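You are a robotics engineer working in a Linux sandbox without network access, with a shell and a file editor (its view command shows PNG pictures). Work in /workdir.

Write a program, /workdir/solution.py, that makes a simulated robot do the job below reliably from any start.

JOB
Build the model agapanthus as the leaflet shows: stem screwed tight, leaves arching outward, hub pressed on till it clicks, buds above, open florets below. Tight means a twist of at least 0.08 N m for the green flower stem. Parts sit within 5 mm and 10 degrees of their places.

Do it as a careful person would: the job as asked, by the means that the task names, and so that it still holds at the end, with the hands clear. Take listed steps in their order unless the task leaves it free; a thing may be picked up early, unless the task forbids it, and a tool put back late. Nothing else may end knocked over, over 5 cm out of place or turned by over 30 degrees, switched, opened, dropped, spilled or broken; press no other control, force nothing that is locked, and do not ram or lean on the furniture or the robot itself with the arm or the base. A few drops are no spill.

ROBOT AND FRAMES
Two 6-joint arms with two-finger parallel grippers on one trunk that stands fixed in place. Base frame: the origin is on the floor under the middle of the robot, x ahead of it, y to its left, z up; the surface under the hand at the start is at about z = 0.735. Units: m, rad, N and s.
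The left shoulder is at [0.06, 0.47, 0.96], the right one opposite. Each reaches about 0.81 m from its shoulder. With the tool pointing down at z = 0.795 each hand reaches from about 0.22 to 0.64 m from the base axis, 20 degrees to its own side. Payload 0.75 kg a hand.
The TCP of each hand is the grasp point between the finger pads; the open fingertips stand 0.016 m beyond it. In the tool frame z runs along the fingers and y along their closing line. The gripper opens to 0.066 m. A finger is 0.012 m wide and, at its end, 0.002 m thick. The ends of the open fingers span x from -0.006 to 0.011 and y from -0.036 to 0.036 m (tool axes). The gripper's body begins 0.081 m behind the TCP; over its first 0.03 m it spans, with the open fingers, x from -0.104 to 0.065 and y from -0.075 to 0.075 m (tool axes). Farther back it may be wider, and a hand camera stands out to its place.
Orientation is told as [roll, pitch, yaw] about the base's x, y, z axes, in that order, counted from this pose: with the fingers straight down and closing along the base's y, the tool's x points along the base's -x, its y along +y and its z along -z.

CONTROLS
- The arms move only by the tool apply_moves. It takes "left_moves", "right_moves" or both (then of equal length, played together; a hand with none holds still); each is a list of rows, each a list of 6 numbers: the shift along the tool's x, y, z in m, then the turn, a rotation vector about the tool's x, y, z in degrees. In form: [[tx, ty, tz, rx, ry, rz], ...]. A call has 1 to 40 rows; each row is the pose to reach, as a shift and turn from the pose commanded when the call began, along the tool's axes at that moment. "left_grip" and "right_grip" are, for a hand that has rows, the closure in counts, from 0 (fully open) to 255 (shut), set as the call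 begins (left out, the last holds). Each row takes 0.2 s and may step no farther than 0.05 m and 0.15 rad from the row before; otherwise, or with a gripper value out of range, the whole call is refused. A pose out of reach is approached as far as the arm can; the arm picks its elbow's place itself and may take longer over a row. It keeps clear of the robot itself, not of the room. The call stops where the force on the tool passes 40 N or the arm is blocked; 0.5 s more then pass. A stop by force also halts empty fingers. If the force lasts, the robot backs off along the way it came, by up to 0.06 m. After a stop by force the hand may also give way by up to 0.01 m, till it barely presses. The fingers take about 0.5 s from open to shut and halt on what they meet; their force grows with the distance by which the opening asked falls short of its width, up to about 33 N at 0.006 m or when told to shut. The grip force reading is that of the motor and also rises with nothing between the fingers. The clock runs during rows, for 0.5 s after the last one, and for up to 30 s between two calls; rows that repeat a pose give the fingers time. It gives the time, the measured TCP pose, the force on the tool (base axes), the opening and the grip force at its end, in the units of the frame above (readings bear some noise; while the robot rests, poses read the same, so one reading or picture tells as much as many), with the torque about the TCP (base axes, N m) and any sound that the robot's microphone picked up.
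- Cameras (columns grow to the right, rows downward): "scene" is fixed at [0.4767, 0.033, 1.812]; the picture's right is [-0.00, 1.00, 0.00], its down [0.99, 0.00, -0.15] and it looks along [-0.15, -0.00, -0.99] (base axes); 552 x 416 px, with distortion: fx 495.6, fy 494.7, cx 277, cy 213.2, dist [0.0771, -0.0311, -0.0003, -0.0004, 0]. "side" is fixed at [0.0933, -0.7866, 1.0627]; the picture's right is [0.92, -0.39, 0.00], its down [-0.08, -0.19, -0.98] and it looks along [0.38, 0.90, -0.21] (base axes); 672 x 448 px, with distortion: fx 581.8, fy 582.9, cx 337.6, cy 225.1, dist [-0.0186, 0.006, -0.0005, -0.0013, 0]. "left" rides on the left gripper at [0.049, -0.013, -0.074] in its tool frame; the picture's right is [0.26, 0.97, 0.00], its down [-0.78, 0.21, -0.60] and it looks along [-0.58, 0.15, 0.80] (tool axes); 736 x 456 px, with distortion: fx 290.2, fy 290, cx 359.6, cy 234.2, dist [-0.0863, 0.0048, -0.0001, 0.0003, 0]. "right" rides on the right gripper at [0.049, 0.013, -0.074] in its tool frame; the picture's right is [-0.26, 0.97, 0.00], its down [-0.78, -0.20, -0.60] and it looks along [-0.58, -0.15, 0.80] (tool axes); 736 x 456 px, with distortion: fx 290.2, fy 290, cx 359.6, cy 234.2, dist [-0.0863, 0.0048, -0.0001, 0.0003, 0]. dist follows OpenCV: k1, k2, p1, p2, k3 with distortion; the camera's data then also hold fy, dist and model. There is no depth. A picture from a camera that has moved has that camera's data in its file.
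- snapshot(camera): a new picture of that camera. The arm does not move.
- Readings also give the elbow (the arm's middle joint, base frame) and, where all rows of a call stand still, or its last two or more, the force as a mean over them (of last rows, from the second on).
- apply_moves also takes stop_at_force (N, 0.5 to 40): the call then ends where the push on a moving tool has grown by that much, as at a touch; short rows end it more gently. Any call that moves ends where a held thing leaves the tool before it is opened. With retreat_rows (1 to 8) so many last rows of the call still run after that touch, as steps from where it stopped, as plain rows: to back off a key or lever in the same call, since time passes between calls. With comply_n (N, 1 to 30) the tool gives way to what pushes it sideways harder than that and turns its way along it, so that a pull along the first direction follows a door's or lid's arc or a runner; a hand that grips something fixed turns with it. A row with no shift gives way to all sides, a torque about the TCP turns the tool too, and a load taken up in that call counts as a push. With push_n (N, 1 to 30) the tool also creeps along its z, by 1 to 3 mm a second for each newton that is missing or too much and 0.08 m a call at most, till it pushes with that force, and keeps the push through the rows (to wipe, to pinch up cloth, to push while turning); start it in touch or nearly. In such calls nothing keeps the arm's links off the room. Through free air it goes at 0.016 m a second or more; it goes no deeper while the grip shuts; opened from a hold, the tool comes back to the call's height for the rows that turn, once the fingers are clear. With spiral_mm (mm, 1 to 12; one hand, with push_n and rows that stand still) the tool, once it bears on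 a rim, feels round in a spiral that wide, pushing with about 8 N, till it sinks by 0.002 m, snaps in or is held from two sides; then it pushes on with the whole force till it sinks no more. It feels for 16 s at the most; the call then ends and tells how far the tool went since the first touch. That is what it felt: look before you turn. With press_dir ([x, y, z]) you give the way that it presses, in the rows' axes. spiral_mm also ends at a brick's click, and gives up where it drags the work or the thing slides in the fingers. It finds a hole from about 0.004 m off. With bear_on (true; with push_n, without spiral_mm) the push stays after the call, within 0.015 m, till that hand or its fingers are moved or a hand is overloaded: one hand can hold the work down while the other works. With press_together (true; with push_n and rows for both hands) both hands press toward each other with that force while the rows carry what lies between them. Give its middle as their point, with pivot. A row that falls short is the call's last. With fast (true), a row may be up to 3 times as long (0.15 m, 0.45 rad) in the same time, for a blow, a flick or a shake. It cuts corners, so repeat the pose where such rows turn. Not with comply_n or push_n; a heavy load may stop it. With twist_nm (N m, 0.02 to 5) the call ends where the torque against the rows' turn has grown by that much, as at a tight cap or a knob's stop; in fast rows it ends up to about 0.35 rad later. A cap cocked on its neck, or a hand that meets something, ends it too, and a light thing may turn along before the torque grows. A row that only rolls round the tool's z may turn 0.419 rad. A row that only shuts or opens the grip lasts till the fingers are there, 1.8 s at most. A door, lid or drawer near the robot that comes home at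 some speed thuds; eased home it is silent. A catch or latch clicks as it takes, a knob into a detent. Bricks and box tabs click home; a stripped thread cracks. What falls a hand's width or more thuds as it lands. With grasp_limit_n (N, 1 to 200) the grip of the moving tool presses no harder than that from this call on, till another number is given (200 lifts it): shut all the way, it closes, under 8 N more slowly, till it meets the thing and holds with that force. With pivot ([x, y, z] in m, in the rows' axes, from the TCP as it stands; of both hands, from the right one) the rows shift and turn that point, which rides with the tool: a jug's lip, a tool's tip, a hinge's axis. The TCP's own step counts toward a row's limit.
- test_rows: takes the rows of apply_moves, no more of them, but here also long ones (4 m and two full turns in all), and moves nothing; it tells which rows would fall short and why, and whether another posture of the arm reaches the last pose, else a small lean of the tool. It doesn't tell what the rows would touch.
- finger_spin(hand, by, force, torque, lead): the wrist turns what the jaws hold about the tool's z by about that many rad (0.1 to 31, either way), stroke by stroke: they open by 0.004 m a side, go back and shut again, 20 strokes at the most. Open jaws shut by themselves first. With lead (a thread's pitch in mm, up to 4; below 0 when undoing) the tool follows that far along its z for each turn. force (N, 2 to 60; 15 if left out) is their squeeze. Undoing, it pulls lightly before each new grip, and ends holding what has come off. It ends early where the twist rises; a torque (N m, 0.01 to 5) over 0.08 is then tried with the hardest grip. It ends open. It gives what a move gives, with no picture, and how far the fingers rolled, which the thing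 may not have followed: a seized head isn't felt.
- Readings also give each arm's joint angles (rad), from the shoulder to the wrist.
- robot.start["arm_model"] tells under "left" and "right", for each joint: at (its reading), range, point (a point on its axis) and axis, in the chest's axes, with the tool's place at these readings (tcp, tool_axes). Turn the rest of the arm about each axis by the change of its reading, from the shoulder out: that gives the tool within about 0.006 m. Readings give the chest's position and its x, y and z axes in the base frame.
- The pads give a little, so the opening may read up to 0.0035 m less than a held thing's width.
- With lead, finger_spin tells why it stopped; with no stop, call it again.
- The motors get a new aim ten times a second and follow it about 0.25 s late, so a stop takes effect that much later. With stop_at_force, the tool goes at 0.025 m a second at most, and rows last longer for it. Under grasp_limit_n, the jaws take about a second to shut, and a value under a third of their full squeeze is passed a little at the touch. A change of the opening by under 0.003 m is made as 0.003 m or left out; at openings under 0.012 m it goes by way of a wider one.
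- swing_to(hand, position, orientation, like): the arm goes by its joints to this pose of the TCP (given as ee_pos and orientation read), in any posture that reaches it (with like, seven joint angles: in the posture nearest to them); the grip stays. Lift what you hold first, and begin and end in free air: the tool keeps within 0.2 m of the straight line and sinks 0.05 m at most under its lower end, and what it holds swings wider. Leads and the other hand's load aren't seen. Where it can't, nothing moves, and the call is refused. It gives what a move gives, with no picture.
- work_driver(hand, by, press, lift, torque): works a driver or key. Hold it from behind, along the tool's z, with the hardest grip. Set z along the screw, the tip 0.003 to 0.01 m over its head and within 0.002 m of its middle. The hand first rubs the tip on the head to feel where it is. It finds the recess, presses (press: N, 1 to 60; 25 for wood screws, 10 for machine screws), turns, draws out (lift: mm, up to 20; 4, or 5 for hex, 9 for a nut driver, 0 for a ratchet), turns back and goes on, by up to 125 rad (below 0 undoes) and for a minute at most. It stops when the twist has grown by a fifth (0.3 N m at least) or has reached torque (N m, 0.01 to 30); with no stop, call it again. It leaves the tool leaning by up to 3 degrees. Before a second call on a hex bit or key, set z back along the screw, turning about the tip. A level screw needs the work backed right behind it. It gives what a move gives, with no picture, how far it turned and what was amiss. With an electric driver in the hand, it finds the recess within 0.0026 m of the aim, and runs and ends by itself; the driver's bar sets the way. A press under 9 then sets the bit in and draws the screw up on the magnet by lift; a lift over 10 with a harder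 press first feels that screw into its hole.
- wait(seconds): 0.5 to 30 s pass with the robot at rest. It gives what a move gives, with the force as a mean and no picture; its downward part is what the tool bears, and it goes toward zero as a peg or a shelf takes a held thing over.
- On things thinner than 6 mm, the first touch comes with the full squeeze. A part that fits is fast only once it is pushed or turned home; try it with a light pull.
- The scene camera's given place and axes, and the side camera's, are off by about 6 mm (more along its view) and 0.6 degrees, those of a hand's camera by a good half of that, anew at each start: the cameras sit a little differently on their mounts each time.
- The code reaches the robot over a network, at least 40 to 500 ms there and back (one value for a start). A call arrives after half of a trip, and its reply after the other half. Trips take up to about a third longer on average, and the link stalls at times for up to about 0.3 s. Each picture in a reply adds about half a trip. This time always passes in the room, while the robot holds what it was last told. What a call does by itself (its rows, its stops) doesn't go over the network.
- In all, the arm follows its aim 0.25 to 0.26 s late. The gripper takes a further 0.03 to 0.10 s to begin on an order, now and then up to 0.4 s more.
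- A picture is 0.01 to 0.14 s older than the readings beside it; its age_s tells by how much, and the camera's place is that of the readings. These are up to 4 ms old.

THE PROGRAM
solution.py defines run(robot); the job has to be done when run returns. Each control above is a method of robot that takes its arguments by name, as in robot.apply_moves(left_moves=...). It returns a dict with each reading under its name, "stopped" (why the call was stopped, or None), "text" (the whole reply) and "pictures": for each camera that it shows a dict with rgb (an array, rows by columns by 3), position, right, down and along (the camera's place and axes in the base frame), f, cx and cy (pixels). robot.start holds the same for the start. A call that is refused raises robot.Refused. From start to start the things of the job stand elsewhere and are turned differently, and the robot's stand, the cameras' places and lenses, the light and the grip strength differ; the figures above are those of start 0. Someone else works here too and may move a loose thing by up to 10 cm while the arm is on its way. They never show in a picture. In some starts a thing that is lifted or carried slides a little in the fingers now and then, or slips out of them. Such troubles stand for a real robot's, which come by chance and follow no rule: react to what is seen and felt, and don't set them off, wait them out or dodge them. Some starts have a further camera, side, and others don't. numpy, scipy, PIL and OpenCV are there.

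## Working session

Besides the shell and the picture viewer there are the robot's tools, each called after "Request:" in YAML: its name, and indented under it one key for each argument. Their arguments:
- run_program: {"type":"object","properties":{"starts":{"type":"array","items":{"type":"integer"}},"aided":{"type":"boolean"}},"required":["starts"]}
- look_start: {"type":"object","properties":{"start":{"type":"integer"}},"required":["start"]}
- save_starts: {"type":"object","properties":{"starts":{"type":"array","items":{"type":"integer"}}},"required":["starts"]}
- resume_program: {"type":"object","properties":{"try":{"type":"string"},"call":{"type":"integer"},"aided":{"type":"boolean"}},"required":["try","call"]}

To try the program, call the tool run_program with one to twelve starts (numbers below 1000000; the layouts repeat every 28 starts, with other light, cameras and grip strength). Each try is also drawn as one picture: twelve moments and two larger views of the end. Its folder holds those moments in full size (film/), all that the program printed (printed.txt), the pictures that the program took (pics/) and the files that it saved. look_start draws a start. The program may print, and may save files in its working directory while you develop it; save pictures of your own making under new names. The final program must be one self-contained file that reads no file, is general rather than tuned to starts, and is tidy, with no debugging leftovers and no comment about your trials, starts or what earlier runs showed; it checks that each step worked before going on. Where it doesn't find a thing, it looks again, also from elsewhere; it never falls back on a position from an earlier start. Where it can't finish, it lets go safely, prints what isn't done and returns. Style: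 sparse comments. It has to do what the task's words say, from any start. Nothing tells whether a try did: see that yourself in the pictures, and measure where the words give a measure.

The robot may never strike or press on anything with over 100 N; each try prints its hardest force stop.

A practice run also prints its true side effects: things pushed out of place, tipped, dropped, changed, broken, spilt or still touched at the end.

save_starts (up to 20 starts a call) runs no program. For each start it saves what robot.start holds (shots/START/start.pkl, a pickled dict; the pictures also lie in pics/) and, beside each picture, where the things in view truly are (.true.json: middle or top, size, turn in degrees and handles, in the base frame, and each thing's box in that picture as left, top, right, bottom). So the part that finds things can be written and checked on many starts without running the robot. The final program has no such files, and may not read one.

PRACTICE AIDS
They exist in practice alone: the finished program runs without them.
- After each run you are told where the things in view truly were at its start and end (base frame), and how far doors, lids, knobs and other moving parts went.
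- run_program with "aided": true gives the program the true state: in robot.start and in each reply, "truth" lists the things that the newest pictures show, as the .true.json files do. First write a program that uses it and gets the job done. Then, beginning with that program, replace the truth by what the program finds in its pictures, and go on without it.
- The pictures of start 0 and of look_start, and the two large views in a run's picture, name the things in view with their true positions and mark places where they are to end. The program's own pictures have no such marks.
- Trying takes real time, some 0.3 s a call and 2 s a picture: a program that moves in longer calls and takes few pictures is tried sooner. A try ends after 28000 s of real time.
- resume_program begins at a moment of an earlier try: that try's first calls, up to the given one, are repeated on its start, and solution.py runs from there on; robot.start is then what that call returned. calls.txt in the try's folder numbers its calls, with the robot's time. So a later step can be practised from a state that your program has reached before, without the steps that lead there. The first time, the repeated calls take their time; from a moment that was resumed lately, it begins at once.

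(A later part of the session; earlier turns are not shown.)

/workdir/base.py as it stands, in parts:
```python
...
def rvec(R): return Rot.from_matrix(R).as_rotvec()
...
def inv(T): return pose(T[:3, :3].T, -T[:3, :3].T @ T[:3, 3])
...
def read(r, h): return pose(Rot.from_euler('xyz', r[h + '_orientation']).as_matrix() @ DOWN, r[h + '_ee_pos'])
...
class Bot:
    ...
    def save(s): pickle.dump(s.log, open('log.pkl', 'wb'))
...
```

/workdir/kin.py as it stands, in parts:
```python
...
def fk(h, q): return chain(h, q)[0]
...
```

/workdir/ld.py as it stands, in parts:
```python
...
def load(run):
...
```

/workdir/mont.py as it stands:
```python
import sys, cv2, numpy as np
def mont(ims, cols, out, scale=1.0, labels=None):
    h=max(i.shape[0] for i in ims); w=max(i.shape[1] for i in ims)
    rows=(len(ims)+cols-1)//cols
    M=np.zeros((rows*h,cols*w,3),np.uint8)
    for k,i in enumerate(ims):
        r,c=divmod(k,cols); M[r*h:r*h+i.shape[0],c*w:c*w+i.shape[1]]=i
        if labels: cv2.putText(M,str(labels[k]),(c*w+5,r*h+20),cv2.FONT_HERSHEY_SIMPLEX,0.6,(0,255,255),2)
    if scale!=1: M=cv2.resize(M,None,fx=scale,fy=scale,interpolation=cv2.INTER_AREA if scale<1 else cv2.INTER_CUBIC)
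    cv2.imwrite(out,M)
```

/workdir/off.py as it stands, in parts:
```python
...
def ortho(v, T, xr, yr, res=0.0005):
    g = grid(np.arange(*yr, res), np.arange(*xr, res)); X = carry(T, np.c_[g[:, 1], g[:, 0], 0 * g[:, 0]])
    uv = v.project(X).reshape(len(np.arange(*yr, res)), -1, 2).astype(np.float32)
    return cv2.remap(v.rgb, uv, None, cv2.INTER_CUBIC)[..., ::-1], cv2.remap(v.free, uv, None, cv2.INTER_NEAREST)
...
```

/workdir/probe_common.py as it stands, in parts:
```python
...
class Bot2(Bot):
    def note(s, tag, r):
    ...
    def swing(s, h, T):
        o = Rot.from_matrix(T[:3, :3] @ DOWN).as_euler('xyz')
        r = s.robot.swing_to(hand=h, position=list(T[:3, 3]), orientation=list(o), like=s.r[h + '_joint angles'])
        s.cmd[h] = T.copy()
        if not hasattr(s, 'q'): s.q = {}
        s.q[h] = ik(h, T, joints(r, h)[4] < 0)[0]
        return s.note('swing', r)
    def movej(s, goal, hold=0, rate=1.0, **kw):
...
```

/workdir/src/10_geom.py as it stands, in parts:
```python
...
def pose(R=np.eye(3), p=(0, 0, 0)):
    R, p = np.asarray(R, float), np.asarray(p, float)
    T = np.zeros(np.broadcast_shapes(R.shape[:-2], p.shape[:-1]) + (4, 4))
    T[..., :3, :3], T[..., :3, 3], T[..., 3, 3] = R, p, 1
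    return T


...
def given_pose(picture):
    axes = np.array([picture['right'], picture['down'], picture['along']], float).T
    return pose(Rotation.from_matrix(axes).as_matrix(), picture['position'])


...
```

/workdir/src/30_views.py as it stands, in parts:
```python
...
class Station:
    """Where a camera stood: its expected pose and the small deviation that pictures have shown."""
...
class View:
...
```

```bash
cd /workdir; cat shapes0.py off.py ld.py probe_common.py t5.py
```

```text
from off import *
def socket(tilt,az): return pose(axis_rot(2,az)@axis_rot(1,np.radians(tilt)))
def mk_hub(p):
    rs,rb,zb,rt,ri,L0,L1,L2,t1,t2,z1,z2=p
    B=[lathe([(rs,0),(rs,zb-5)],'green'),lathe([(rb*np.sin(a),zb-rb*np.cos(a)) for a in np.linspace(0.4,2.2,8)],'green',sides=16)]
    for t,az,L,z in [(0,0,L0,zb)]+[(t1,(k+.5)*2*np.pi/5,L1,z1) for k in range(5)]+[(t2,k*2*np.pi/5,L2,z2) for k in range(5)]:
        B.append(lathe([(rt,9),(rt,L),(ri,L),(2.5,L-5),(0.1,L-12)],'green',shift([0,0,z/1000])@socket(t,az)))
    return Mesh(*B)
def mk_stem(p):
    rc,hc,r,h,rs,h2,rt,h3=p
    return Mesh(lathe([(rc,0),(rc,hc)],'green'),lathe([(r,hc-1),(r,h)],'green',sides=16),lathe([(rs,h-1),(rs,h2),(rt,h3)],'green'))
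def mk_bud(p):
    return Mesh(lathe([(1.2,0),(p[0],2.5),(p[0],p[1]+3)],'green'),lathe([(p[2],p[1]),(p[3],44),(p[4],52),(p[5],60),(p[6],67),(p[7],73),(p[8],76.5),(1.2,p[9])],'blue'))
def mk_floret(p):
    return Mesh(lathe([(p[7],0),(p[0],2.5),(p[0],p[1]+2)],'green'),lathe([(p[2],p[1]),(p[3],p[1]+3),(p[4],46),(p[5],53),(p[6],60)],'blue'),lathe([(7.5,59),(11,68),(18,75)],None))
def mk_plinth(p):
    a,h0,b,h1,r,w,t,rs,hs=p
    return Mesh(block(-a,a,-a,a,0,h0,'grey'),block(-b,b,-b,b,h0,h1,'grey'),lathe([(rs,h1-1),(rs,hs-2.5),(rs-1,hs)],'grey'),*[block(r-t,r+t,-w,w,h1,h1+.01,'hole',spin(k*np.pi/2)) for k in range(4)])
def mk_board(p):
    a,b,h,r=p
    return Mesh(block(-a,a,-b,b,0,h,'wood'),*[lathe([(r,h),(r,h+.01)],'hole',shift([x,y,0]),8) for x,y in [(0,-.0975),(0,-.0325),(.07,-.0325),(.07,.0325),(.07,.0975)]])
def mk_rack(p):
    a,y0,y1,y2,h,h2=p
    return Mesh(block(-a,a,y0,y1,0,h,'wood'),block(-a,a,y1-1,y2,0,h2,'wood'))
NL=8
def mk_leaf(p):
    t,w0,h0=p[:3]; seg=p[3:3+NL]; an=np.radians(p[3+NL:3+2*NL]); w=p[3+2*NL:3+3*NL]; t2=p[-1]
    x=np.cumsum(seg*np.sin(an)); z=h0+np.cumsum(seg*np.cos(an))
    return Mesh(strap([(0,0,w0,t),(0,h0,w0,t)]+[(a,b,c,t+(t2-t)*k/(NL-1)) for k,(a,b,c) in enumerate(zip(x,z,w))]))
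PAR=dict(hub=[6.5,12.5,26,4.8,3.7,31,31,31,28,58,26,26],stem=[10.5,14,7,139,4.3,149,3,153],bud=[2,35,2.3,4,5.7,6.8,6.8,5.2,3,77.5],floret=[2,38,2.5,4,5,5.3,7,1.3],plinth=[55,25,50,39,32.3,7,1.7,3,52],board=[95,125,25,2.3],rack=[100,-90,15,85,25,4],
  leaf=[2.4,13.5,22]+[14.5]*NL+[3,10,22,37,55,75,97,118]+[17,19,20,19.5,18,15,10,2]+[1.5])
if os.path.exists('par.pkl'): PAR.update(pickle.load(open('par.pkl','rb')))
MK={k:globals()['mk_'+k] for k in PAR}
class K0:
    def __init__(s,n): s.name=n; s.round=n in('stem','bud','floret'); s.mesh=MK[n](np.array(PAR[n],float))
KK={n:K0(n) for n in PAR}
class T0:
    holder=None
    def __init__(s,n,T): s.kind=KK[n]; s.T=T
    mesh=property(lambda s:s.kind.mesh)
    def seen_in(s,v): return s.T
FM=Mesh(loft([oblong(-2,8,-.5,3,17),oblong(-10,13,1,10,-1),oblong(-21,19,3,24,-29),oblong(-28,30,5,28,-46),oblong(-28,30,5,31,-56),oblong(-22,22,6,31,-75)],None))
import off
def arm_meshes(v):
    return [(FM,v.stations[h].tool@np.diag([1,s,1,1.])@shift([0,v.openings[h]/2,0])) for h in HANDS for s in (1,-1)]
if not hasattr(off,'arm_meshes'): off.arm_meshes=arm_meshes
def draw(lines,pad=25,size=480):
    v=lines[0].view; U=np.concatenate([v.project(l.misses()[0]) for l in lines])
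    if not len(U): return np.zeros((size,size,3),np.uint8)
    c=(U.min(0)+U.max(0))/2; r=np.ptp(U,axis=0).max()/2+pad; s=size/2/r
    im=cv2.warpAffine((255*(v.rgb[...,::-1]/255.)**0.7).astype(np.uint8),np.array([[s,0,size/2-s*c[0]],[0,s,size/2-s*c[1]]]),(size,size),flags=cv2.INTER_CUBIC)
    for l in lines:
        X,m=l.misses()
        for u,a,b in zip((v.project(X)-c)*s+size/2,m,l.strength): cv2.circle(im,(int(u[0]*4),int(u[1]*4)),5,(0,255,255) if abs(a)<1.3 and b>.12 else (0,0,255),-1,cv2.LINE_AA,2)
    return im
import glob, pickle, os, time
for f in sorted(glob.glob('src/*.py')): exec(compile(open(f).read(), f, 'exec'))
from ld import load, pics, rgb as _rgb
from mont import mont
np.set_printoptions(precision=4, suppress=True, linewidth=200)
NOM = {'left': pose(rot([-0.54388, -0.41898, 1.26332]), [0.049, -0.013, -0.074]), 'right': pose(rot([-0.44805, -0.58337, 1.75938]), [0.049, 0.013, -0.074])}
def mkviews(run):
    L = load(run); rig = Rig(NOM); V = []; fixed = {}; cache = {}
    for p in pics(L):
        r = p['reading']; st = {}
        for h in HANDS:
            if (id(r), h) not in cache: cache[id(r), h] = Station((0.001, 0.0003), calibration=rig.arms[h], q=read_joints(r, h))
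            st[h] = cache[id(r), h]
        if p['name'] not in HANDS: st[p['name']] = fixed.setdefault(p['name'], Station((0.012, 0.008), given_pose(p)))
        v = View(dict(p, rgb=_rgb(p)), p['name'], st, {h: r[h + '_opening'] for h in HANDS}); v.tag = p['tag']; v.file = p['file']; v.truth = p['truth']
        V.append(v)
    return L, rig, V
def ortho(v, T, xr, yr, res=0.0005):
    g = grid(np.arange(*yr, res), np.arange(*xr, res)); X = carry(T, np.c_[g[:, 1], g[:, 0], 0 * g[:, 0]])
    uv = v.project(X).reshape(len(np.arange(*yr, res)), -1, 2).astype(np.float32)
    return cv2.remap(v.rgb, uv, None, cv2.INTER_CUBIC)[..., ::-1], cv2.remap(v.free, uv, None, cv2.INTER_NEAREST)
def calviews(run):
    L,rig,V=mkviews(run)
    HV=[v for v in V if v.name in HANDS]
    rig.mean,rig.certainty,dev,pts=pickle.load(open(f'runs/{run}/cal.pkl','rb'))
    for h,e in zip(HANDS,rig.mean.reshape(2,18)):
        rig.arms[h].set(e.copy())
        m=np.percentile([cv2.cvtColor(v.rgb,cv2.COLOR_RGB2GRAY) for v in HV if v.name==h],75,axis=0)
        for v in HV:
            if v.name==h: v.free=cv2.erode((m>75).astype(np.uint8),np.ones((5,5)))
    for v,d in zip(HV,dev): v.station.deviation=d
    for v in V:
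        for s in v.stations.values(): s.refresh()
    return L,rig,V,pts
def mosaic(V,T,xr,yr,res,near=8,gridstep=0.01):
    c=carry(T,[np.mean(xr),np.mean(yr),0])
    O=[(norm(v.T[:3,3]-c)/max(0.05,abs(unit(v.T[:3,3]-c)@T[:3,2])),ortho(v,T,xr,yr,res)) for v in V]
    O=sorted([o for o in O if o[1][1].mean()>0.6],key=lambda o:o[0])[:near]
    A=np.array([np.where(m[...,None]>0,i,np.nan) for _,(i,m) in O])
    im=np.nan_to_num(np.nanmedian(A,0)).astype(np.uint8).copy()
    ticks(im,xr,yr,res,gridstep)
    return im
def ticks(im,xr,yr,res,gs):
    for x in np.arange(np.ceil(xr[0]/gs),xr[1]/gs):
        for y in np.arange(np.ceil(yr[0]/gs),yr[1]/gs):
            cv2.circle(im,(int(round((x*gs-xr[0])/res)),int(round((y*gs-yr[0])/res))),3 if x==0 and y==0 else 2 if x%5==0 and y%5==0 else 1,(0,0,255),-1)
import pickle, glob, cv2, re
def load(run):
    L = pickle.load(open(f'runs/{run}/log.pkl', 'rb'))
    fs = sorted(glob.glob(f'runs/{run}/pics/*.png'), key=lambda f: int(f.split('/')[-1].split('_')[0]))
    by = {}
    for f in fs: by.setdefault(f.split('_')[-1][:-4], []).append(f)
    last = None
    for r in L:
        if 'left_ee_pos' in r: last = r
        for c, p in r['pictures'].items():
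            p['file'] = by[c].pop(0); p['reading'] = last; p['name'] = c; p['tag'] = r['tag']; p['truth'] = r.get('truth')
    return L
def pics(L, c=None):
    return [p for r in L for k, p in r['pictures'].items() if c in (None, k)]
def rgb(p): return cv2.imread(p['file'])[..., ::-1].copy()
import time
class Bot2(Bot):
    def note(s, tag, r):
        d = {k: v for k, v in r.items() if k not in ('pictures',)}
        d['tag'] = tag; d['cmd'] = {h: T.copy() for h, T in s.cmd.items()}; d['wall'] = time.time()
        d['pictures'] = {c: {k: v for k, v in p.items() if k != 'rgb'} for c, p in (r.get('pictures') or {}).items()}
        s.log.append(d)
        if 'left_ee_pos' in r: s.r = r
        for k in r:
            if 'out of reach' in k: print('SHORT', len(s.log), r[k])
        if r.get('stopped'): print('STOP', len(s.log), r['stopped'])
        return r
    def swing(s, h, T):
        o = Rot.from_matrix(T[:3, :3] @ DOWN).as_euler('xyz')
        r = s.robot.swing_to(hand=h, position=list(T[:3, 3]), orientation=list(o), like=s.r[h + '_joint angles'])
        s.cmd[h] = T.copy()
        if not hasattr(s, 'q'): s.q = {}
        s.q[h] = ik(h, T, joints(r, h)[4] < 0)[0]
        return s.note('swing', r)
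    def movej(s, goal, hold=0, rate=1.0, **kw):
        n = 1
        while True:
            P = {h: fk(h, s.q[h] + np.linspace(0, 1, n + 1)[:, None] * (q - s.q[h])) for h, q in goal.items()}
            if all(np.linalg.norm(np.diff(p[:, :3, 3], axis=0), axis=1).max() < 0.04 * rate and Rot.from_matrix(np.swapaxes(p[:-1, :3, :3], 1, 2) @ p[1:, :3, :3]).magnitude().max() < 0.14 * rate for p in P.values()): break
            n += 1
        P = {h: list(p[1:]) + [p[-1]] * hold for h, p in P.items()}
        for a in range(0, n + hold, 40):
            args = {}
            for h, p in P.items():
                D = [inv(s.cmd[h]) @ T for T in p[a:a + 40]]
                args[h + '_moves'] = [list(d[:3, 3]) + list(np.degrees(rvec(d[:3, :3]))) for d in D]
                s.cmd[h] = p[a:a + 40][-1]
            r = s.note('move', s.robot.apply_moves(**args, **kw))
        for h in goal: s.q[h] = np.array(goal[h])
        s.log[-1]['qcmd'] = {h: q.copy() for h, q in s.q.items()}
        return r
CAM = {'left': pose(np.array([[0.2588, 0.9659, 0], [-0.7752, 0.2077, -0.5967], [-0.5764, 0.1544, 0.8025]]).T, [0.049, -0.013, -0.074]),
       'right': pose(np.array([[-0.2588, 0.9659, 0], [-0.7752, -0.2077, -0.5967], [-0.5764, -0.1544, 0.8025]]).T, [0.049, 0.013, -0.074])}
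HULL = np.array([[x, y, z] for x in (-0.12, 0.065) for y in (-0.075, 0.075) for z in (-0.075, -0.14)] + [[0, 0.04, 0.016], [0, -0.04, 0.016]])
def look_pose(h, target, eye, roll):
    z = unit(np.subtract(target, eye)); x = unit(np.cross([1, 0.01, 0.3], z)); y = np.cross(z, x)
    T = pose(np.array([x, y, z]).T @ rot([0, 0, roll]), eye) @ inv(CAM[h])
    T[:3, :3] = Rot.from_matrix(T[:3, :3]).as_matrix()
    return T
from shapes0 import *
from scipy.optimize import least_squares
L,rig,V,pts=calviews('004_start13')
L2,rig2,V2,_=calviews('005_start13')
for v in V2:
    for h in HANDS: v.stations[h].calibration=rig.arms[h]; v.stations[h].deviation*=0; v.stations[h].refresh()
far=[v for v in V if v.name in HANDS][2::2]
near=[v for v in V2 if v.tag.split()[-1] in('hub','leaf','stem','foot','floret','bud')]
pv=[v for v in V2 if v.tag.endswith('plinth')]
o=np.array([0.002,0,0])
pl=T0('plinth',pose(axis_rot(2,np.radians(-104)),o+[0.496,0.076,TABLE])); pl2=T0('plinth',pose(axis_rot(2,np.radians(-104)),o+[0.428,0.053,TABLE]))
bo=T0('board',shift(o+[0.45,0.35,TABLE])); ra=T0('rack',shift([0.45,-0.217,TABLE]))
leaves=[T0('leaf',pose(axis_rot(2,-np.pi/2),[x,-0.217,0.7385])) for x in(.375,.425,.475,.525)]
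buds=[T0('bud',shift(o+[.38,y,0.739])) for y in (.2525,.3175)]
st=T0('stem',shift([0.5,-0.167,0.739]))
def centroid(views,tone,guess):
    A=np.zeros((3,3));b=np.zeros(3)
    for v in views:
        n,lab,stats,cen=cv2.connectedComponentsWithStats((v.map(tone)>128).astype(np.uint8))
        k=min([k for k in range(1,n) if stats[k,4]>150],key=lambda k:norm(cen[k]-v.project(np.array(guess))))
        d=v.rays(cen[k])[0];M=np.eye(3)-np.outer(d,d);A+=M;b+=M@v.T[:3,3]
    return np.linalg.solve(A,b)
tag=lambda t:[v for v in V2 if v.tag.endswith(t)]
c=centroid(tag('hub'),'green',[.325,-.085,.765]);print(c)
best=[]
for a in np.arange(0,72,12):
    hub=T0('hub',pose(axis_rot(2,np.radians(a)),[c[0],c[1],TABLE]))
    r=fit(rig,{hub:[1e-3,1e-3,.3,.005,.005,1e-4]},tag('hub'),[],(8,4,3)); best.append((agreement(r[hub]),hub.T))
print([round(b[0],2) for b in best]); hub.T=max(best,key=lambda b:b[0])[1]
b=centroid(tag('floret'),'blue',[.347,.139,.745]);g=centroid(tag('floret')[:3],'green',[.347,.139,.745]); d=unit((b-g)*[1,1,0]); d=d*np.sin(1.36)+EZ*np.cos(1.36)
fl=T0('floret',pose(frame(d,EZ),o+[.347,.139,.745]-0.038*d))
flat=[2e-4,2e-4,.05,.005,.005,5e-5]
sp={pl:flat,bo:flat,ra:flat,hub:flat,st:[.02,.02,.1,.005,.005,5e-5],fl:[.1]*3+[.005]*3}
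sp.update({l:[2e-4,2e-4,.02,.003,.003,5e-5] for l in leaves}); sp.update({l:[.02,.02,.02,.003,.003,5e-5] for l in buds})
for it in range(5):
    t=time.time()
    R=fit(rig,sp,far+near,[],(12,6) if it==0 else (6,3) if it<3 else (3,2),learn=True)
    for v in pv: v.station.refresh()
    R.update(fit(rig,{pl2:flat},pv,[],(10,5,3,2)))
    for n in PAR:
        th=[t for t in R if t.kind.name==n]; ls=[l for t in th for l in R[t] if len(l.X)>4 and (l.view not in far or n in('board','rack','plinth','stem'))]
        m0=KK[n].mesh; p0=np.array(PAR[n],float); tri0=m0.triangles
        segA=tri0.reshape(-1,3); segB=np.roll(tri0,-1,1).reshape(-1,3); D=segB-segA
        dT=[(MK[n](p0+e*1e-2).triangles-tri0)/1e-2 for e in np.eye(len(p0))]
        dA=np.array([d.reshape(-1,3) for d in dT]); dB=np.array([np.roll(d,-1,1).reshape(-1,3) for d in dT])
        N=len(p0)+6*len(th); H=np.zeros((N,N)); gg=np.zeros(N); H[range(len(p0)),range(len(p0))]=[0.3]*len(p0) if n!='leaf' else [1,1,1]+[.5]*NL+[.02]*NL+[.3]*NL+[1]
        for k,t_ in enumerate(th): i=len(p0)+6*k+np.arange(6); H[i,i]=np.array(sp.get(t_,flat))**-2.
        for l in ls:
            s=np.clip(np.einsum('nmk,mk->nm',l.X[:,None]-segA,D)/(D*D).sum(1),0,1); e=norm(l.X[:,None]-segA-s[...,None]*D,axis=2).argmin(1); s=s[np.arange(len(e)),e][:,None]
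            X,m=l.misses(); uv=l.view.project(X); pull=np.stack([np.sum((l.view.project(X+1e-5*a)-uv)*l.across,1) for a in np.eye(3)],1)/1e-5
            J=np.zeros((len(X),N)); J[:,:len(p0)]=np.einsum('pnk,nk->np',dA[:,e]*(1-s)+dB[:,e]*s,pull@l.thing.T[:3,:3])
            k=len(p0)+6*th.index(l.thing); J[:,k:k+6]=np.c_[np.cross(X-l.thing.T[:3,3],pull),pull]
            w=l.weight/(1+(m/(3 if it<2 else 1))**2); H+=J.T@(J*w[:,None]); gg+=J.T@(m*w)
        d=-np.linalg.solve(H,gg); PAR[n]=list(p0+d[:len(p0)]); KK[n].mesh=MK[n](np.array(PAR[n]))
        for k,t_ in enumerate(th): t_.T=nudged(t_.T,d[len(p0)+6*k:][:6])
        if it==4: print(n,np.round(PAR[n],2).tolist(),'agree',round(agreement(ls),2),[t_.T[:3,3].round(4).tolist() for t_ in th])
print(time.time()-t,fl.T[:3,2],st.T[:3,2])
for h in HANDS: print('  ',(rig.arms[h].errors*1e3).round(1))
print(np.std([v.station.deviation for v in near],0)*1e3)
pickle.dump(PAR,open('par_new.pkl','wb')); rig.keep(); pickle.dump((rig.mean,rig.certainty),open('cal13.pkl','wb'))
pick=lambda t,v:[l for l in R[t] if l.view is v]
mont([draw(pick(hub,tag('hub')[k])) for k in(1,4)]+[draw(pick(leaves[0],tag('leaf')[k])) for k in(0,2,5)]+[draw(pick(st,tag('stem')[k])) for k in(1,)]+[draw(pick(st,tag('foot')[0]))]+[draw(pick(fl,tag('floret')[k])) for k in(0,4)]+[draw(pick(buds[0],tag('bud')[1]))]+[draw(pick(pl2,pv[3])),draw(pick(pl,far[0]))],4,'v/a.png')
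```

```bash
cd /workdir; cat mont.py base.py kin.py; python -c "
from mont import mont
import cv2
mont([cv2.resize(cv2.imread(f'shots/0/pics/000_{c}.png'),(736,500)) for c in ('scene','side','left','right')],2,'v/a.png')
"; ls shots/0 shots/0/pics
```

```text
import sys, cv2, numpy as np
def mont(ims, cols, out, scale=1.0, labels=None):
    h=max(i.shape[0] for i in ims); w=max(i.shape[1] for i in ims)
    rows=(len(ims)+cols-1)//cols
    M=np.zeros((rows*h,cols*w,3),np.uint8)
    for k,i in enumerate(ims):
        r,c=divmod(k,cols); M[r*h:r*h+i.shape[0],c*w:c*w+i.shape[1]]=i
        if labels: cv2.putText(M,str(labels[k]),(c*w+5,r*h+20),cv2.FONT_HERSHEY_SIMPLEX,0.6,(0,255,255),2)
    if scale!=1: M=cv2.resize(M,None,fx=scale,fy=scale,interpolation=cv2.INTER_AREA if scale<1 else cv2.INTER_CUBIC)
    cv2.imwrite(out,M)
import pickle
import numpy as np
import cv2
from scipy.spatial.transform import Rotation as Rot

DOWN = np.diag([-1.0, 1.0, -1.0])
def rot(v): return Rot.from_rotvec(v).as_matrix()
def rvec(R): return Rot.from_matrix(R).as_rotvec()
def unit(v):
    v = np.asarray(v, float); return v / np.linalg.norm(v)
def pose(R, p):
    T = np.eye(4); T[:3, :3] = R; T[:3, 3] = p; return T
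def inv(T): return pose(T[:3, :3].T, -T[:3, :3].T @ T[:3, 3])
def rpy(r, p, y): return Rot.from_euler('xyz', [r, p, y], degrees=True).as_matrix() @ DOWN
def read(r, h): return pose(Rot.from_euler('xyz', r[h + '_orientation']).as_matrix() @ DOWN, r[h + '_ee_pos'])
def campose(p): return pose(np.array([p['right'], p['down'], p['along']]).T, p['position'])

class Bot:
    def __init__(s, robot):
        s.robot = robot; s.r = robot.start; s.log = []
        s.cmd = {h: read(s.r, h) for h in ('left', 'right')}
        s.note('start', s.r)
    def note(s, tag, r):
        d = {k: v for k, v in r.items() if k != 'pictures'}
        d['tag'] = tag; d['cmd'] = {h: T.copy() for h, T in s.cmd.items()}
        d['pictures'] = {c: dict(p) for c, p in (r.get('pictures') or {}).items()}
        s.log.append(d)
        if 'left_ee_pos' in r: s.r = r
        return r
    def save(s): pickle.dump(s.log, open('log.pkl', 'wb'))
    def move(s, h, T, step=0.03, turn=0.12, hold=0, **kw):
        while True:
            D = inv(s.cmd[h]) @ T
            v = rvec(D[:3, :3]); t = D[:3, 3]
            n = max(1, int(np.ceil(max(np.linalg.norm(t) / step, np.linalg.norm(v) / turn))))
            m = min(n, 40 - hold)
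            rows = [list(t * k / n) + list(np.degrees(v) * k / n) for k in range(1, m + 1)]
            rows += [rows[-1]] * hold
            r = s.robot.apply_moves(**{h + '_moves': rows}, **kw)
            s.cmd[h] = s.cmd[h] @ pose(rot(v * m / n), t * m / n)
            s.note('move', r)
            if r['stopped']: print('STOP', r['stopped'])
            if m == n or r['stopped']: return r
    def snap(s, c, tag=''):
        return s.note('snap ' + tag, s.robot.snapshot(camera=c))
SIDE = {'left': -1.0, 'right': 1.0}
UPPER, CRANK, FORE, HAND = 0.30585, 0.19596, 0.3, 0.1998
Q_LO = np.array([-3.054, -1.815, 0.035, -3.054, -1.832, -3.054])
Q_HI = np.array([3.054, 1.221, 3.106, 3.054, 2.199, 3.054])
def axis_rot(k, a):
    a = np.asarray(a, float)
    R = np.zeros(a.shape + (3, 3)); i, j = (k + 1) % 3, (k + 2) % 3
    R[..., k, k] = 1; R[..., i, i] = R[..., j, j] = np.cos(a)
    R[..., j, i] = np.sin(a); R[..., i, j] = -np.sin(a)
    return R
FLANGE = np.array([[0, 0, 1.0], [0, 1, 0], [-1, 0, 0]])
def shoulder(h): return np.array([0.06, -0.47 * SIDE[h], 0.96])
def chain(h, q):
    q = np.asarray(q, float); s = SIDE[h]
    R1 = axis_rot(2, s * q[..., 0])
    elbow = shoulder(h) + UPPER * (R1 @ axis_rot(1, q[..., 1] + CRANK))[..., 2]
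    R3 = R1 @ axis_rot(1, q[..., 1] + q[..., 2] - np.pi / 2)
    wrist = elbow + FORE * R3[..., 0]
    R4 = R3 @ axis_rot(0, s * q[..., 3])
    R = R4 @ axis_rot(1, q[..., 4]) @ axis_rot(0, s * q[..., 5]) @ FLANGE
    T = np.zeros(q.shape[:-1] + (4, 4)); T[..., 3, 3] = 1
    T[..., :3, :3] = R; T[..., :3, 3] = wrist + HAND * R[..., 2]
    return T, elbow, wrist
def fk(h, q): return chain(h, q)[0]
def ik(h, T, flip=False):
    s = SIDE[h]
    w = T[..., :3, 3] - HAND * T[..., :3, 2] - shoulder(h)
    r = np.hypot(w[..., 0], w[..., 1]); d = np.hypot(r, w[..., 2])
    az = np.arctan2(w[..., 1], w[..., 0])
    a = np.arccos(np.clip((UPPER ** 2 + d ** 2 - FORE ** 2) / (2 * UPPER * d), -1, 1))
    bend = np.arccos(np.clip((d ** 2 - UPPER ** 2 - FORE ** 2) / (2 * UPPER * FORE), -1, 1))
    q1 = np.arctan2(r, w[..., 2]) - a - CRANK
    q2 = bend + CRANK
    R3 = axis_rot(2, az) @ axis_rot(1, q1 + q2 - np.pi / 2)
    M = np.swapaxes(R3, -1, -2) @ T[..., :3, :3] @ FLANGE.T
    f = -1.0 if flip else 1.0
    q4 = f * np.arccos(np.clip(M[..., 0, 0], -1, 1))
    q3 = np.arctan2(f * M[..., 1, 0], -f * M[..., 2, 0])
    q5 = np.arctan2(f * M[..., 0, 1], f * M[..., 0, 2])
    return np.stack([s * az, q1, q2, s * q3, q4, s * q5], -1), d
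def joints(r, h): return np.array(r[h + '_joint angles'])[[0, 1, 3, 4, 5, 6]]
shots/0:
pics
start.pkl

shots/0/pics:
000_left.json
000_left.png
000_left.true.json
000_right.json
000_right.png
000_right.true.json
000_scene.json
000_scene.png
000_scene.true.json
000_side.json
000_side.png
000_side.true.json
```

View /workdir/v/a.png

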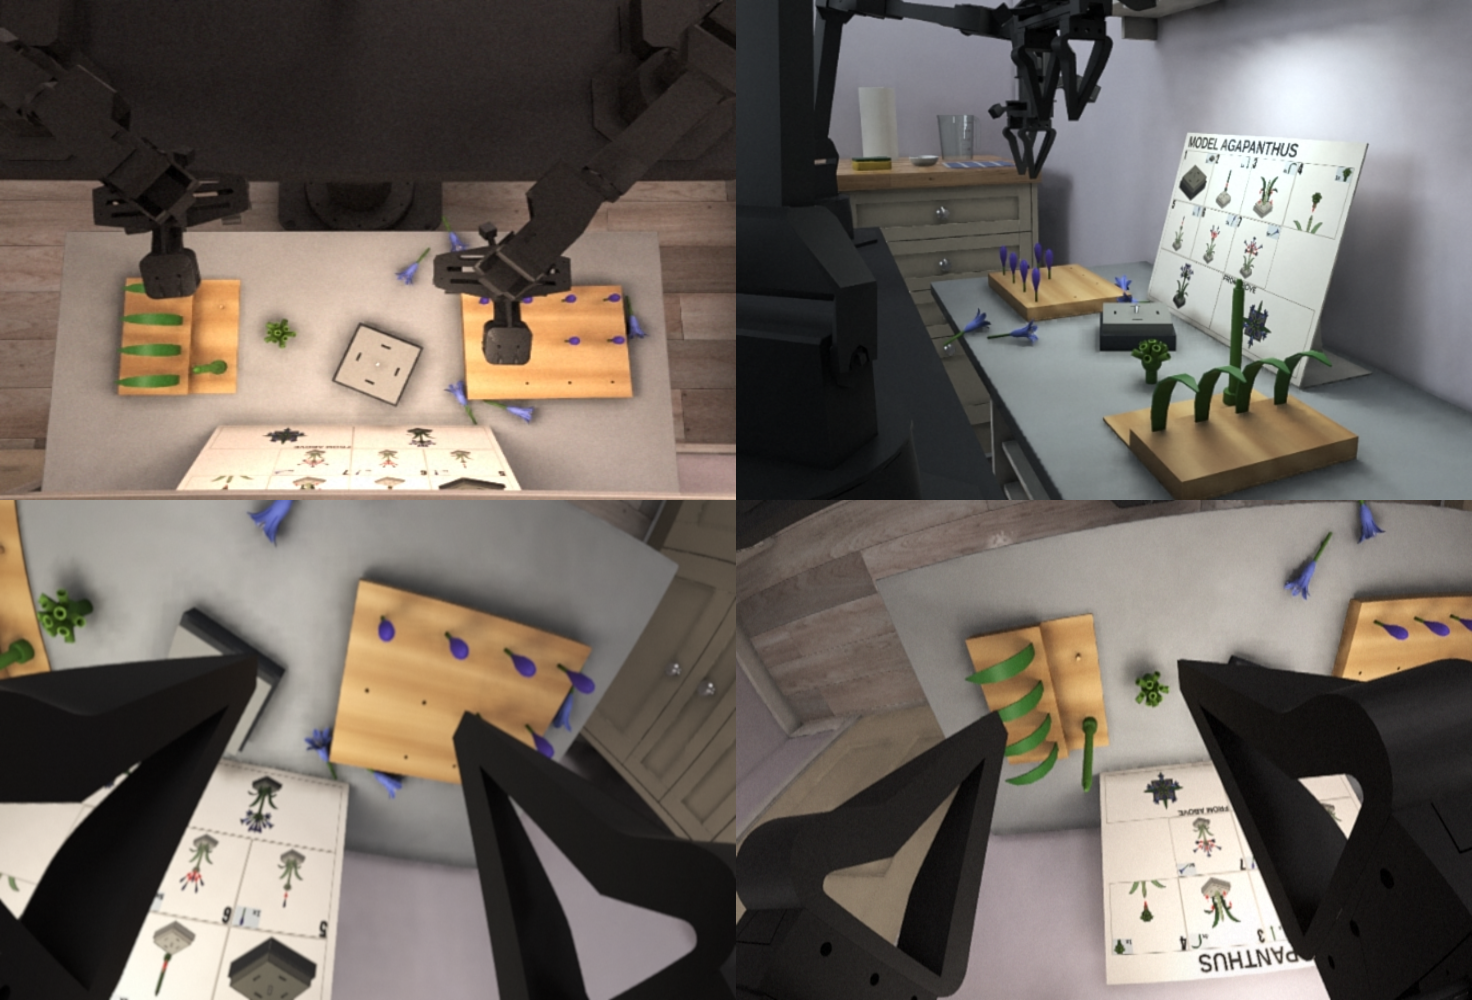

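```bash
cd /workdir; cat > t6.py <<'E'
from off import *
ims=[]
for s in range(28):
    r=pickle.load(open(f'shots/{s}/start.pkl','rb')); p=r['pictures']['scene']
    v=View(p,'scene',{'scene':Station((1,1),given_pose(p))},{})
    T=pose(np.array([[0,1,0],[1,0,0],[0,0,-1.]]),[0,0,TABLE+0.01])
    im=ortho(v,T,(-0.55,0.7),(0.15,0.8),0.0028)[0]
    im=(255*(im/255.)**0.8).astype(np.uint8)
    ims.append(im)
mont(ims,4,'v/a.png',labels=[str(i) for i in range(28)])
E
python t6.py
```

```text
(no output)
```

View /workdir/v/a.png

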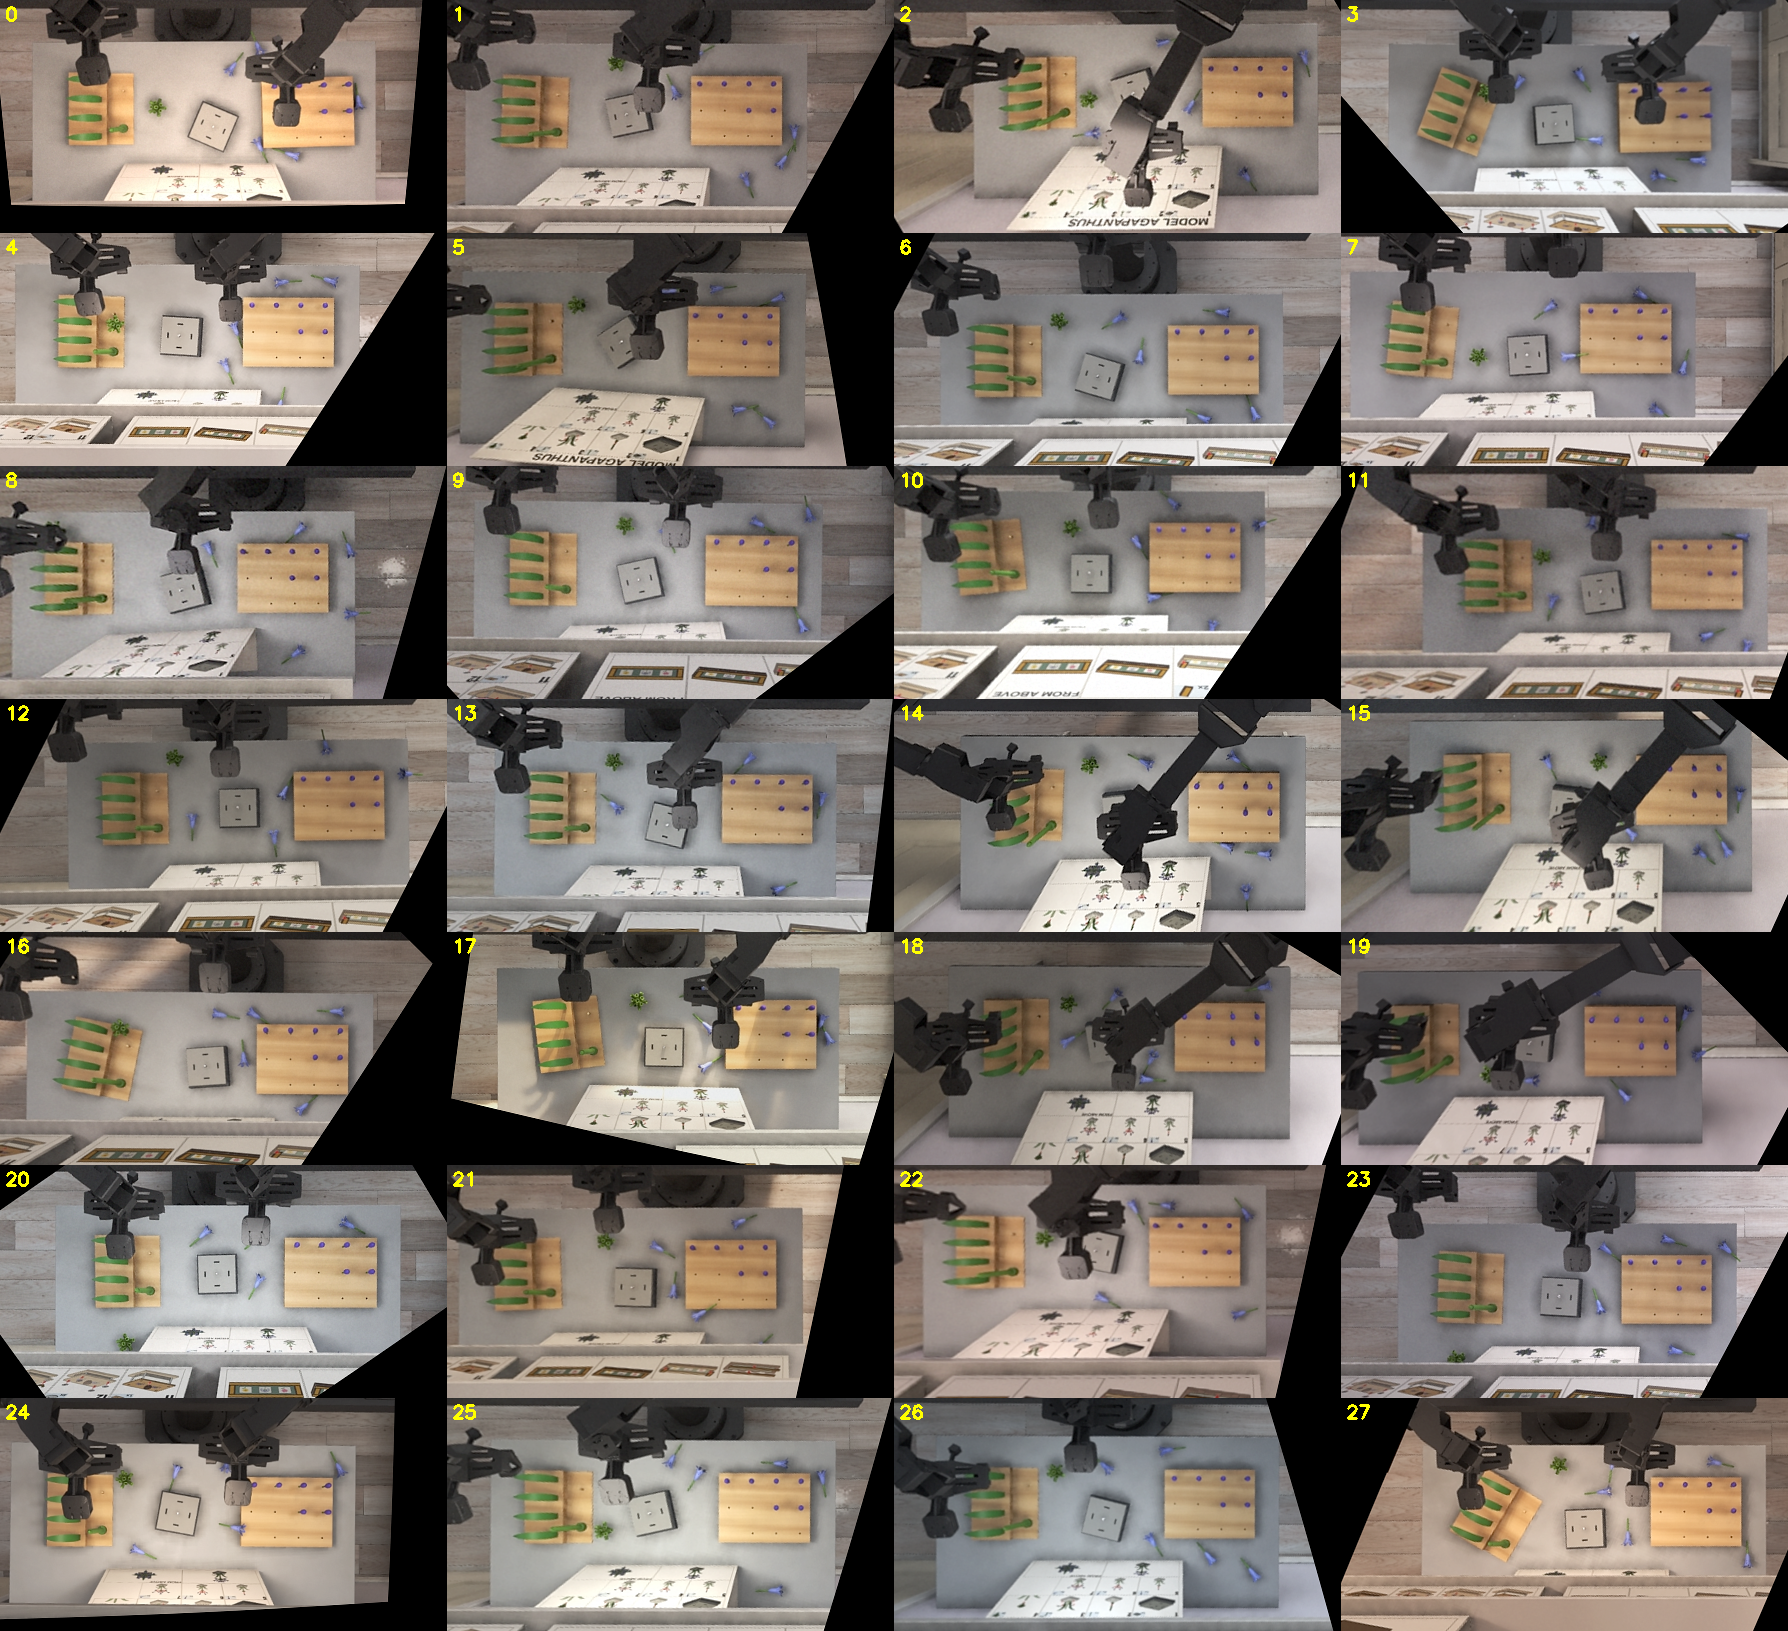

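```bash
cd /workdir; cat > p1.py <<'E'
def run(robot):
    import os
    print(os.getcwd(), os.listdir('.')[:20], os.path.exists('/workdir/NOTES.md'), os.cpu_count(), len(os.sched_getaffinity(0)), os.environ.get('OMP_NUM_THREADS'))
    t=time.process_time(); A=np.random.rand(300,300)
    for i in range(100): np.linalg.inv(A)
    print('bench', time.process_time()-t)
    b = Bot2(robot)
    try:
        q0 = np.array([0.45, 0.45, 1.1, 0.4, 0.9, 0.3])
        for h in ('left', 'right'):
            q = q0 * [1 if h == 'left' else 0.3, 1, 1, 1, 1, 1]
            print(fk(h, q)[:3, 3])
            b.swing(h, fk(h, q))
        base = {h: q.copy() for h, q in b.q.items()}
        step = np.array([1, 2, 1, 1, 1, 2]) * 1e-3
        for k in list(range(0, 22)) + list(range(22, -16, -1)) + list(range(-16, 10)):
            b.movej({h: q + k * step for h, q in base.items()}); b.log[-1]['tag'] = 'stair'
        amp = np.array([12, 30, 15, 12, 12, 20]) * 1e-3
        for k in [0, .5, 1, 1.5, 2, 2.5, 3, 2.5, 2, 1.5, 1, .5, 0, 3, 0, -3, 0]:
            args = {}
            for h in base:
                qs = base[h] + k * 1e-3 + amp * (np.linspace(1, 0, 14) * (-1) ** np.arange(14))[:, None]
                D = [inv(b.cmd[h]) @ T for T in fk(h, qs)]
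                args[h + '_moves'] = [list(d[:3, 3]) + list(np.degrees(rvec(d[:3, :3]))) for d in D]
                b.cmd[h] = fk(h, qs[-1]); b.q[h] = qs[-1]
            b.note('dither', robot.apply_moves(**args)); b.log[-1]['qcmd'] = {h: q.copy() for h, q in b.q.items()}
        rng = np.random.default_rng(0)
        for k in range(16):
            g = {h: np.array([0.0, -0.2, 1.6, rng.uniform(-2.5, 2.5), (rng.uniform(0.12, 0.5) if k < 8 else rng.uniform(0.2, 1) * (-1) ** k), rng.uniform(-2.5, 2.5)]) for h in base}
            b.movej(g); b.log[-1]['tag'] = 'sing'
    finally:
        b.save()
E
cat base.py kin.py probe_common.py p1.py > solution.py
python - <<'E'
import time, numpy as np
t=time.process_time(); A=np.random.rand(300,300)
for i in range(100): np.linalg.inv(A)
print('bench', time.process_time()-t)
exec(open('/workdir/solution.py').read())
print(fk('left',np.array([0.45, 0.45, 1.1, 0.4, 0.9, 0.3])), fk('left',np.array([0,-.2,1.6,0,0.1,0])))
E
(for i in $(seq 40); do ps aux --sort=-%cpu | head -4; sleep 3; done > /tmp/ps.txt 2>&1 &)
```

```text
bench 0.503616745
[[-0.88459069  0.15335652  0.44043284  0.58385649]
 [-0.13180171  0.8236829  -0.55152043  0.1492628 ]
 [-0.44735626 -0.54591964 -0.70840958  1.06892624]
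 [ 0.          0.          0.          1.        ]] [[ 0.0707372   0.          0.99749499  0.55369879]
 [ 0.          1.          0.          0.47      ]
 [-0.99749499  0.          0.0707372   1.33097094]
 [ 0.          0.          0.          1.        ]]
```

Request:
run_program:
  starts: [0,6]

```text
start 0: the program crashed; ended at 73 s after 89 calls; force stops 0; side effects: none; picture: runs/006_start0/film.png
truly, at the start (base frame, m): stone plinth middle [0.5, 0.041, 0.761], turned -113.0 degrees; strap leaf middle [0.375, -0.302, 0.786], turned -90.0 degrees; strap leaf middle [0.425, -0.302, 0.786], turned -90.0 degrees; strap leaf middle [0.475, -0.302, 0.786], turned -90.0 degrees; strap leaf middle [0.525, -0.302, 0.786], turned -90.0 degrees; purple bud middle [0.388, 0.398, 0.778], turned -88.0 degrees; purple bud middle [0.389, 0.333, 0.778], turned -88.0 degrees; purple bud middle [0.391, 0.268, 0.778], turned -88.0 degrees; purple bud middle [0.393, 0.203, 0.778], turned -88.0 degrees; purple bud middle [0.458, 0.4, 0.778], turned -88.0 degrees; purple bud middle [0.459, 0.335, 0.778], turned -88.0 degrees; open blue floret middle [0.321, 0.105, 0.745], turned 54.0 degrees; open blue floret middle [0.264, 0.162, 0.739], turned 114.0 degrees; open blue floret middle [0.414, 0.444, 0.745], turned 82.0 degrees; open blue floret middle [0.569, 0.178, 0.745], turned -66.0 degrees; open blue floret middle [0.573, 0.242, 0.745], turned 173.0 degrees
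truly, at the end (base frame, m): stone plinth middle [0.5, 0.041, 0.761], turned -113.0 degrees; strap leaf middle [0.375, -0.302, 0.786], turned -90.0 degrees; strap leaf middle [0.425, -0.302, 0.786], turned -90.0 degrees; strap leaf middle [0.475, -0.302, 0.786], turned -90.0 degrees; strap leaf middle [0.525, -0.302, 0.786], turned -90.0 degrees; purple bud middle [0.388, 0.398, 0.778], turned -88.0 degrees; purple bud middle [0.389, 0.333, 0.778], turned -88.0 degrees; purple bud middle [0.391, 0.268, 0.778], turned -88.0 degrees; purple bud middle [0.393, 0.203, 0.778], turned -88.0 degrees; purple bud middle [0.458, 0.4, 0.778], turned -88.0 degrees; purple bud middle [0.459, 0.335, 0.778], turned -88.0 degrees; open blue floret middle [0.321, 0.105, 0.745], turned 54.0 degrees; open blue floret middle [0.264, 0.162, 0.739], turned 114.0 degrees; open blue floret middle [0.414, 0.444, 0.745], turned 82.0 degrees; open blue floret middle [0.569, 0.178, 0.745], turned -66.0 degrees; open blue floret middle [0.573, 0.242, 0.745], turned 173.0 degrees
/workdir/runs/006_start0 ['.link', 'solution.py', 'printed.txt', 'pics'] True 2 2 1
bench 0.361500865
[0.58385649 0.1492628  1.06892624]
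[ 0.65745053 -0.3273436   1.06892624]
Traceback (most recent call last):
  File "solution.py", line 156, in run
    b.note('dither', robot.apply_moves(**args)); b.log[-1]['qcmd'] = {h: q.copy() for h, q in b.q.items()}
                     ~~~~~~~~~~~~~~~~~^^^^^^^^
Refused: row 2 steps farther than a row can; nothing moved

start 6: the program crashed; ended at 88 s after 89 calls; force stops 0; side effects: none; picture: runs/006_start6/film.png
truly, at the start (base frame, m): stone plinth middle [0.546, 0.035, 0.761], turned -107.0 degrees; strap leaf middle [0.425, -0.252, 0.786], turned -90.0 degrees; strap leaf middle [0.475, -0.252, 0.786], turned -90.0 degrees; strap leaf middle [0.525, -0.252, 0.786], turned -90.0 degrees; strap leaf middle [0.575, -0.252, 0.786], turned -90.0 degrees; purple bud middle [0.43, 0.448, 0.778], turned -90.0 degrees; purple bud middle [0.43, 0.383, 0.778], turned -90.0 degrees; purple bud middle [0.43, 0.318, 0.778], turned -90.0 degrees; purple bud middle [0.43, 0.253, 0.778], turned -90.0 degrees; purple bud middle [0.5, 0.448, 0.778], turned -90.0 degrees; purple bud middle [0.5, 0.383, 0.778], turned -90.0 degrees; open blue floret middle [0.654, 0.306, 0.745], turned 153.0 degrees; open blue floret middle [0.47, 0.149, 0.745], turned 81.0 degrees; open blue floret middle [0.362, 0.358, 0.745], turned 170.0 degrees; open blue floret middle [0.631, 0.457, 0.745], turned 111.0 degrees; open blue floret middle [0.392, 0.069, 0.745], turned -153.0 degrees
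truly, at the end (base frame, m): stone plinth middle [0.546, 0.035, 0.761], turned -107.0 degrees; strap leaf middle [0.425, -0.252, 0.786], turned -90.0 degrees; strap leaf middle [0.475, -0.252, 0.786], turned -90.0 degrees; strap leaf middle [0.525, -0.252, 0.786], turned -90.0 degrees; strap leaf middle [0.575, -0.252, 0.786], turned -90.0 degrees; purple bud middle [0.43, 0.448, 0.778], turned -90.0 degrees; purple bud middle [0.43, 0.383, 0.778], turned -90.0 degrees; purple bud middle [0.43, 0.318, 0.778], turned -90.0 degrees; purple bud middle [0.43, 0.253, 0.778], turned -90.0 degrees; purple bud middle [0.5, 0.448, 0.778], turned -90.0 degrees; purple bud middle [0.5, 0.383, 0.778], turned -90.0 degrees; open blue floret middle [0.654, 0.306, 0.745], turned 153.0 degrees; open blue floret middle [0.47, 0.149, 0.745], turned 81.0 degrees; open blue floret middle [0.362, 0.358, 0.745], turned 170.0 degrees; open blue floret middle [0.631, 0.457, 0.745], turned 111.0 degrees; open blue floret middle [0.392, 0.069, 0.745], turned -153.0 degrees
/workdir/runs/006_start6 ['.link', 'solution.py', 'printed.txt', 'pics'] True 2 2 1
bench 0.32323853900000005
[0.58385649 0.1492628  1.06892624]
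[ 0.65745053 -0.3273436   1.06892624]
Traceback (most recent call last):
  File "solution.py", line 156, in run
    b.note('dither', robot.apply_moves(**args)); b.log[-1]['qcmd'] = {h: q.copy() for h, q in b.q.items()}
                     ~~~~~~~~~~~~~~~~~^^^^^^^^
Refused: row 2 steps farther than a row can; nothing moved
```

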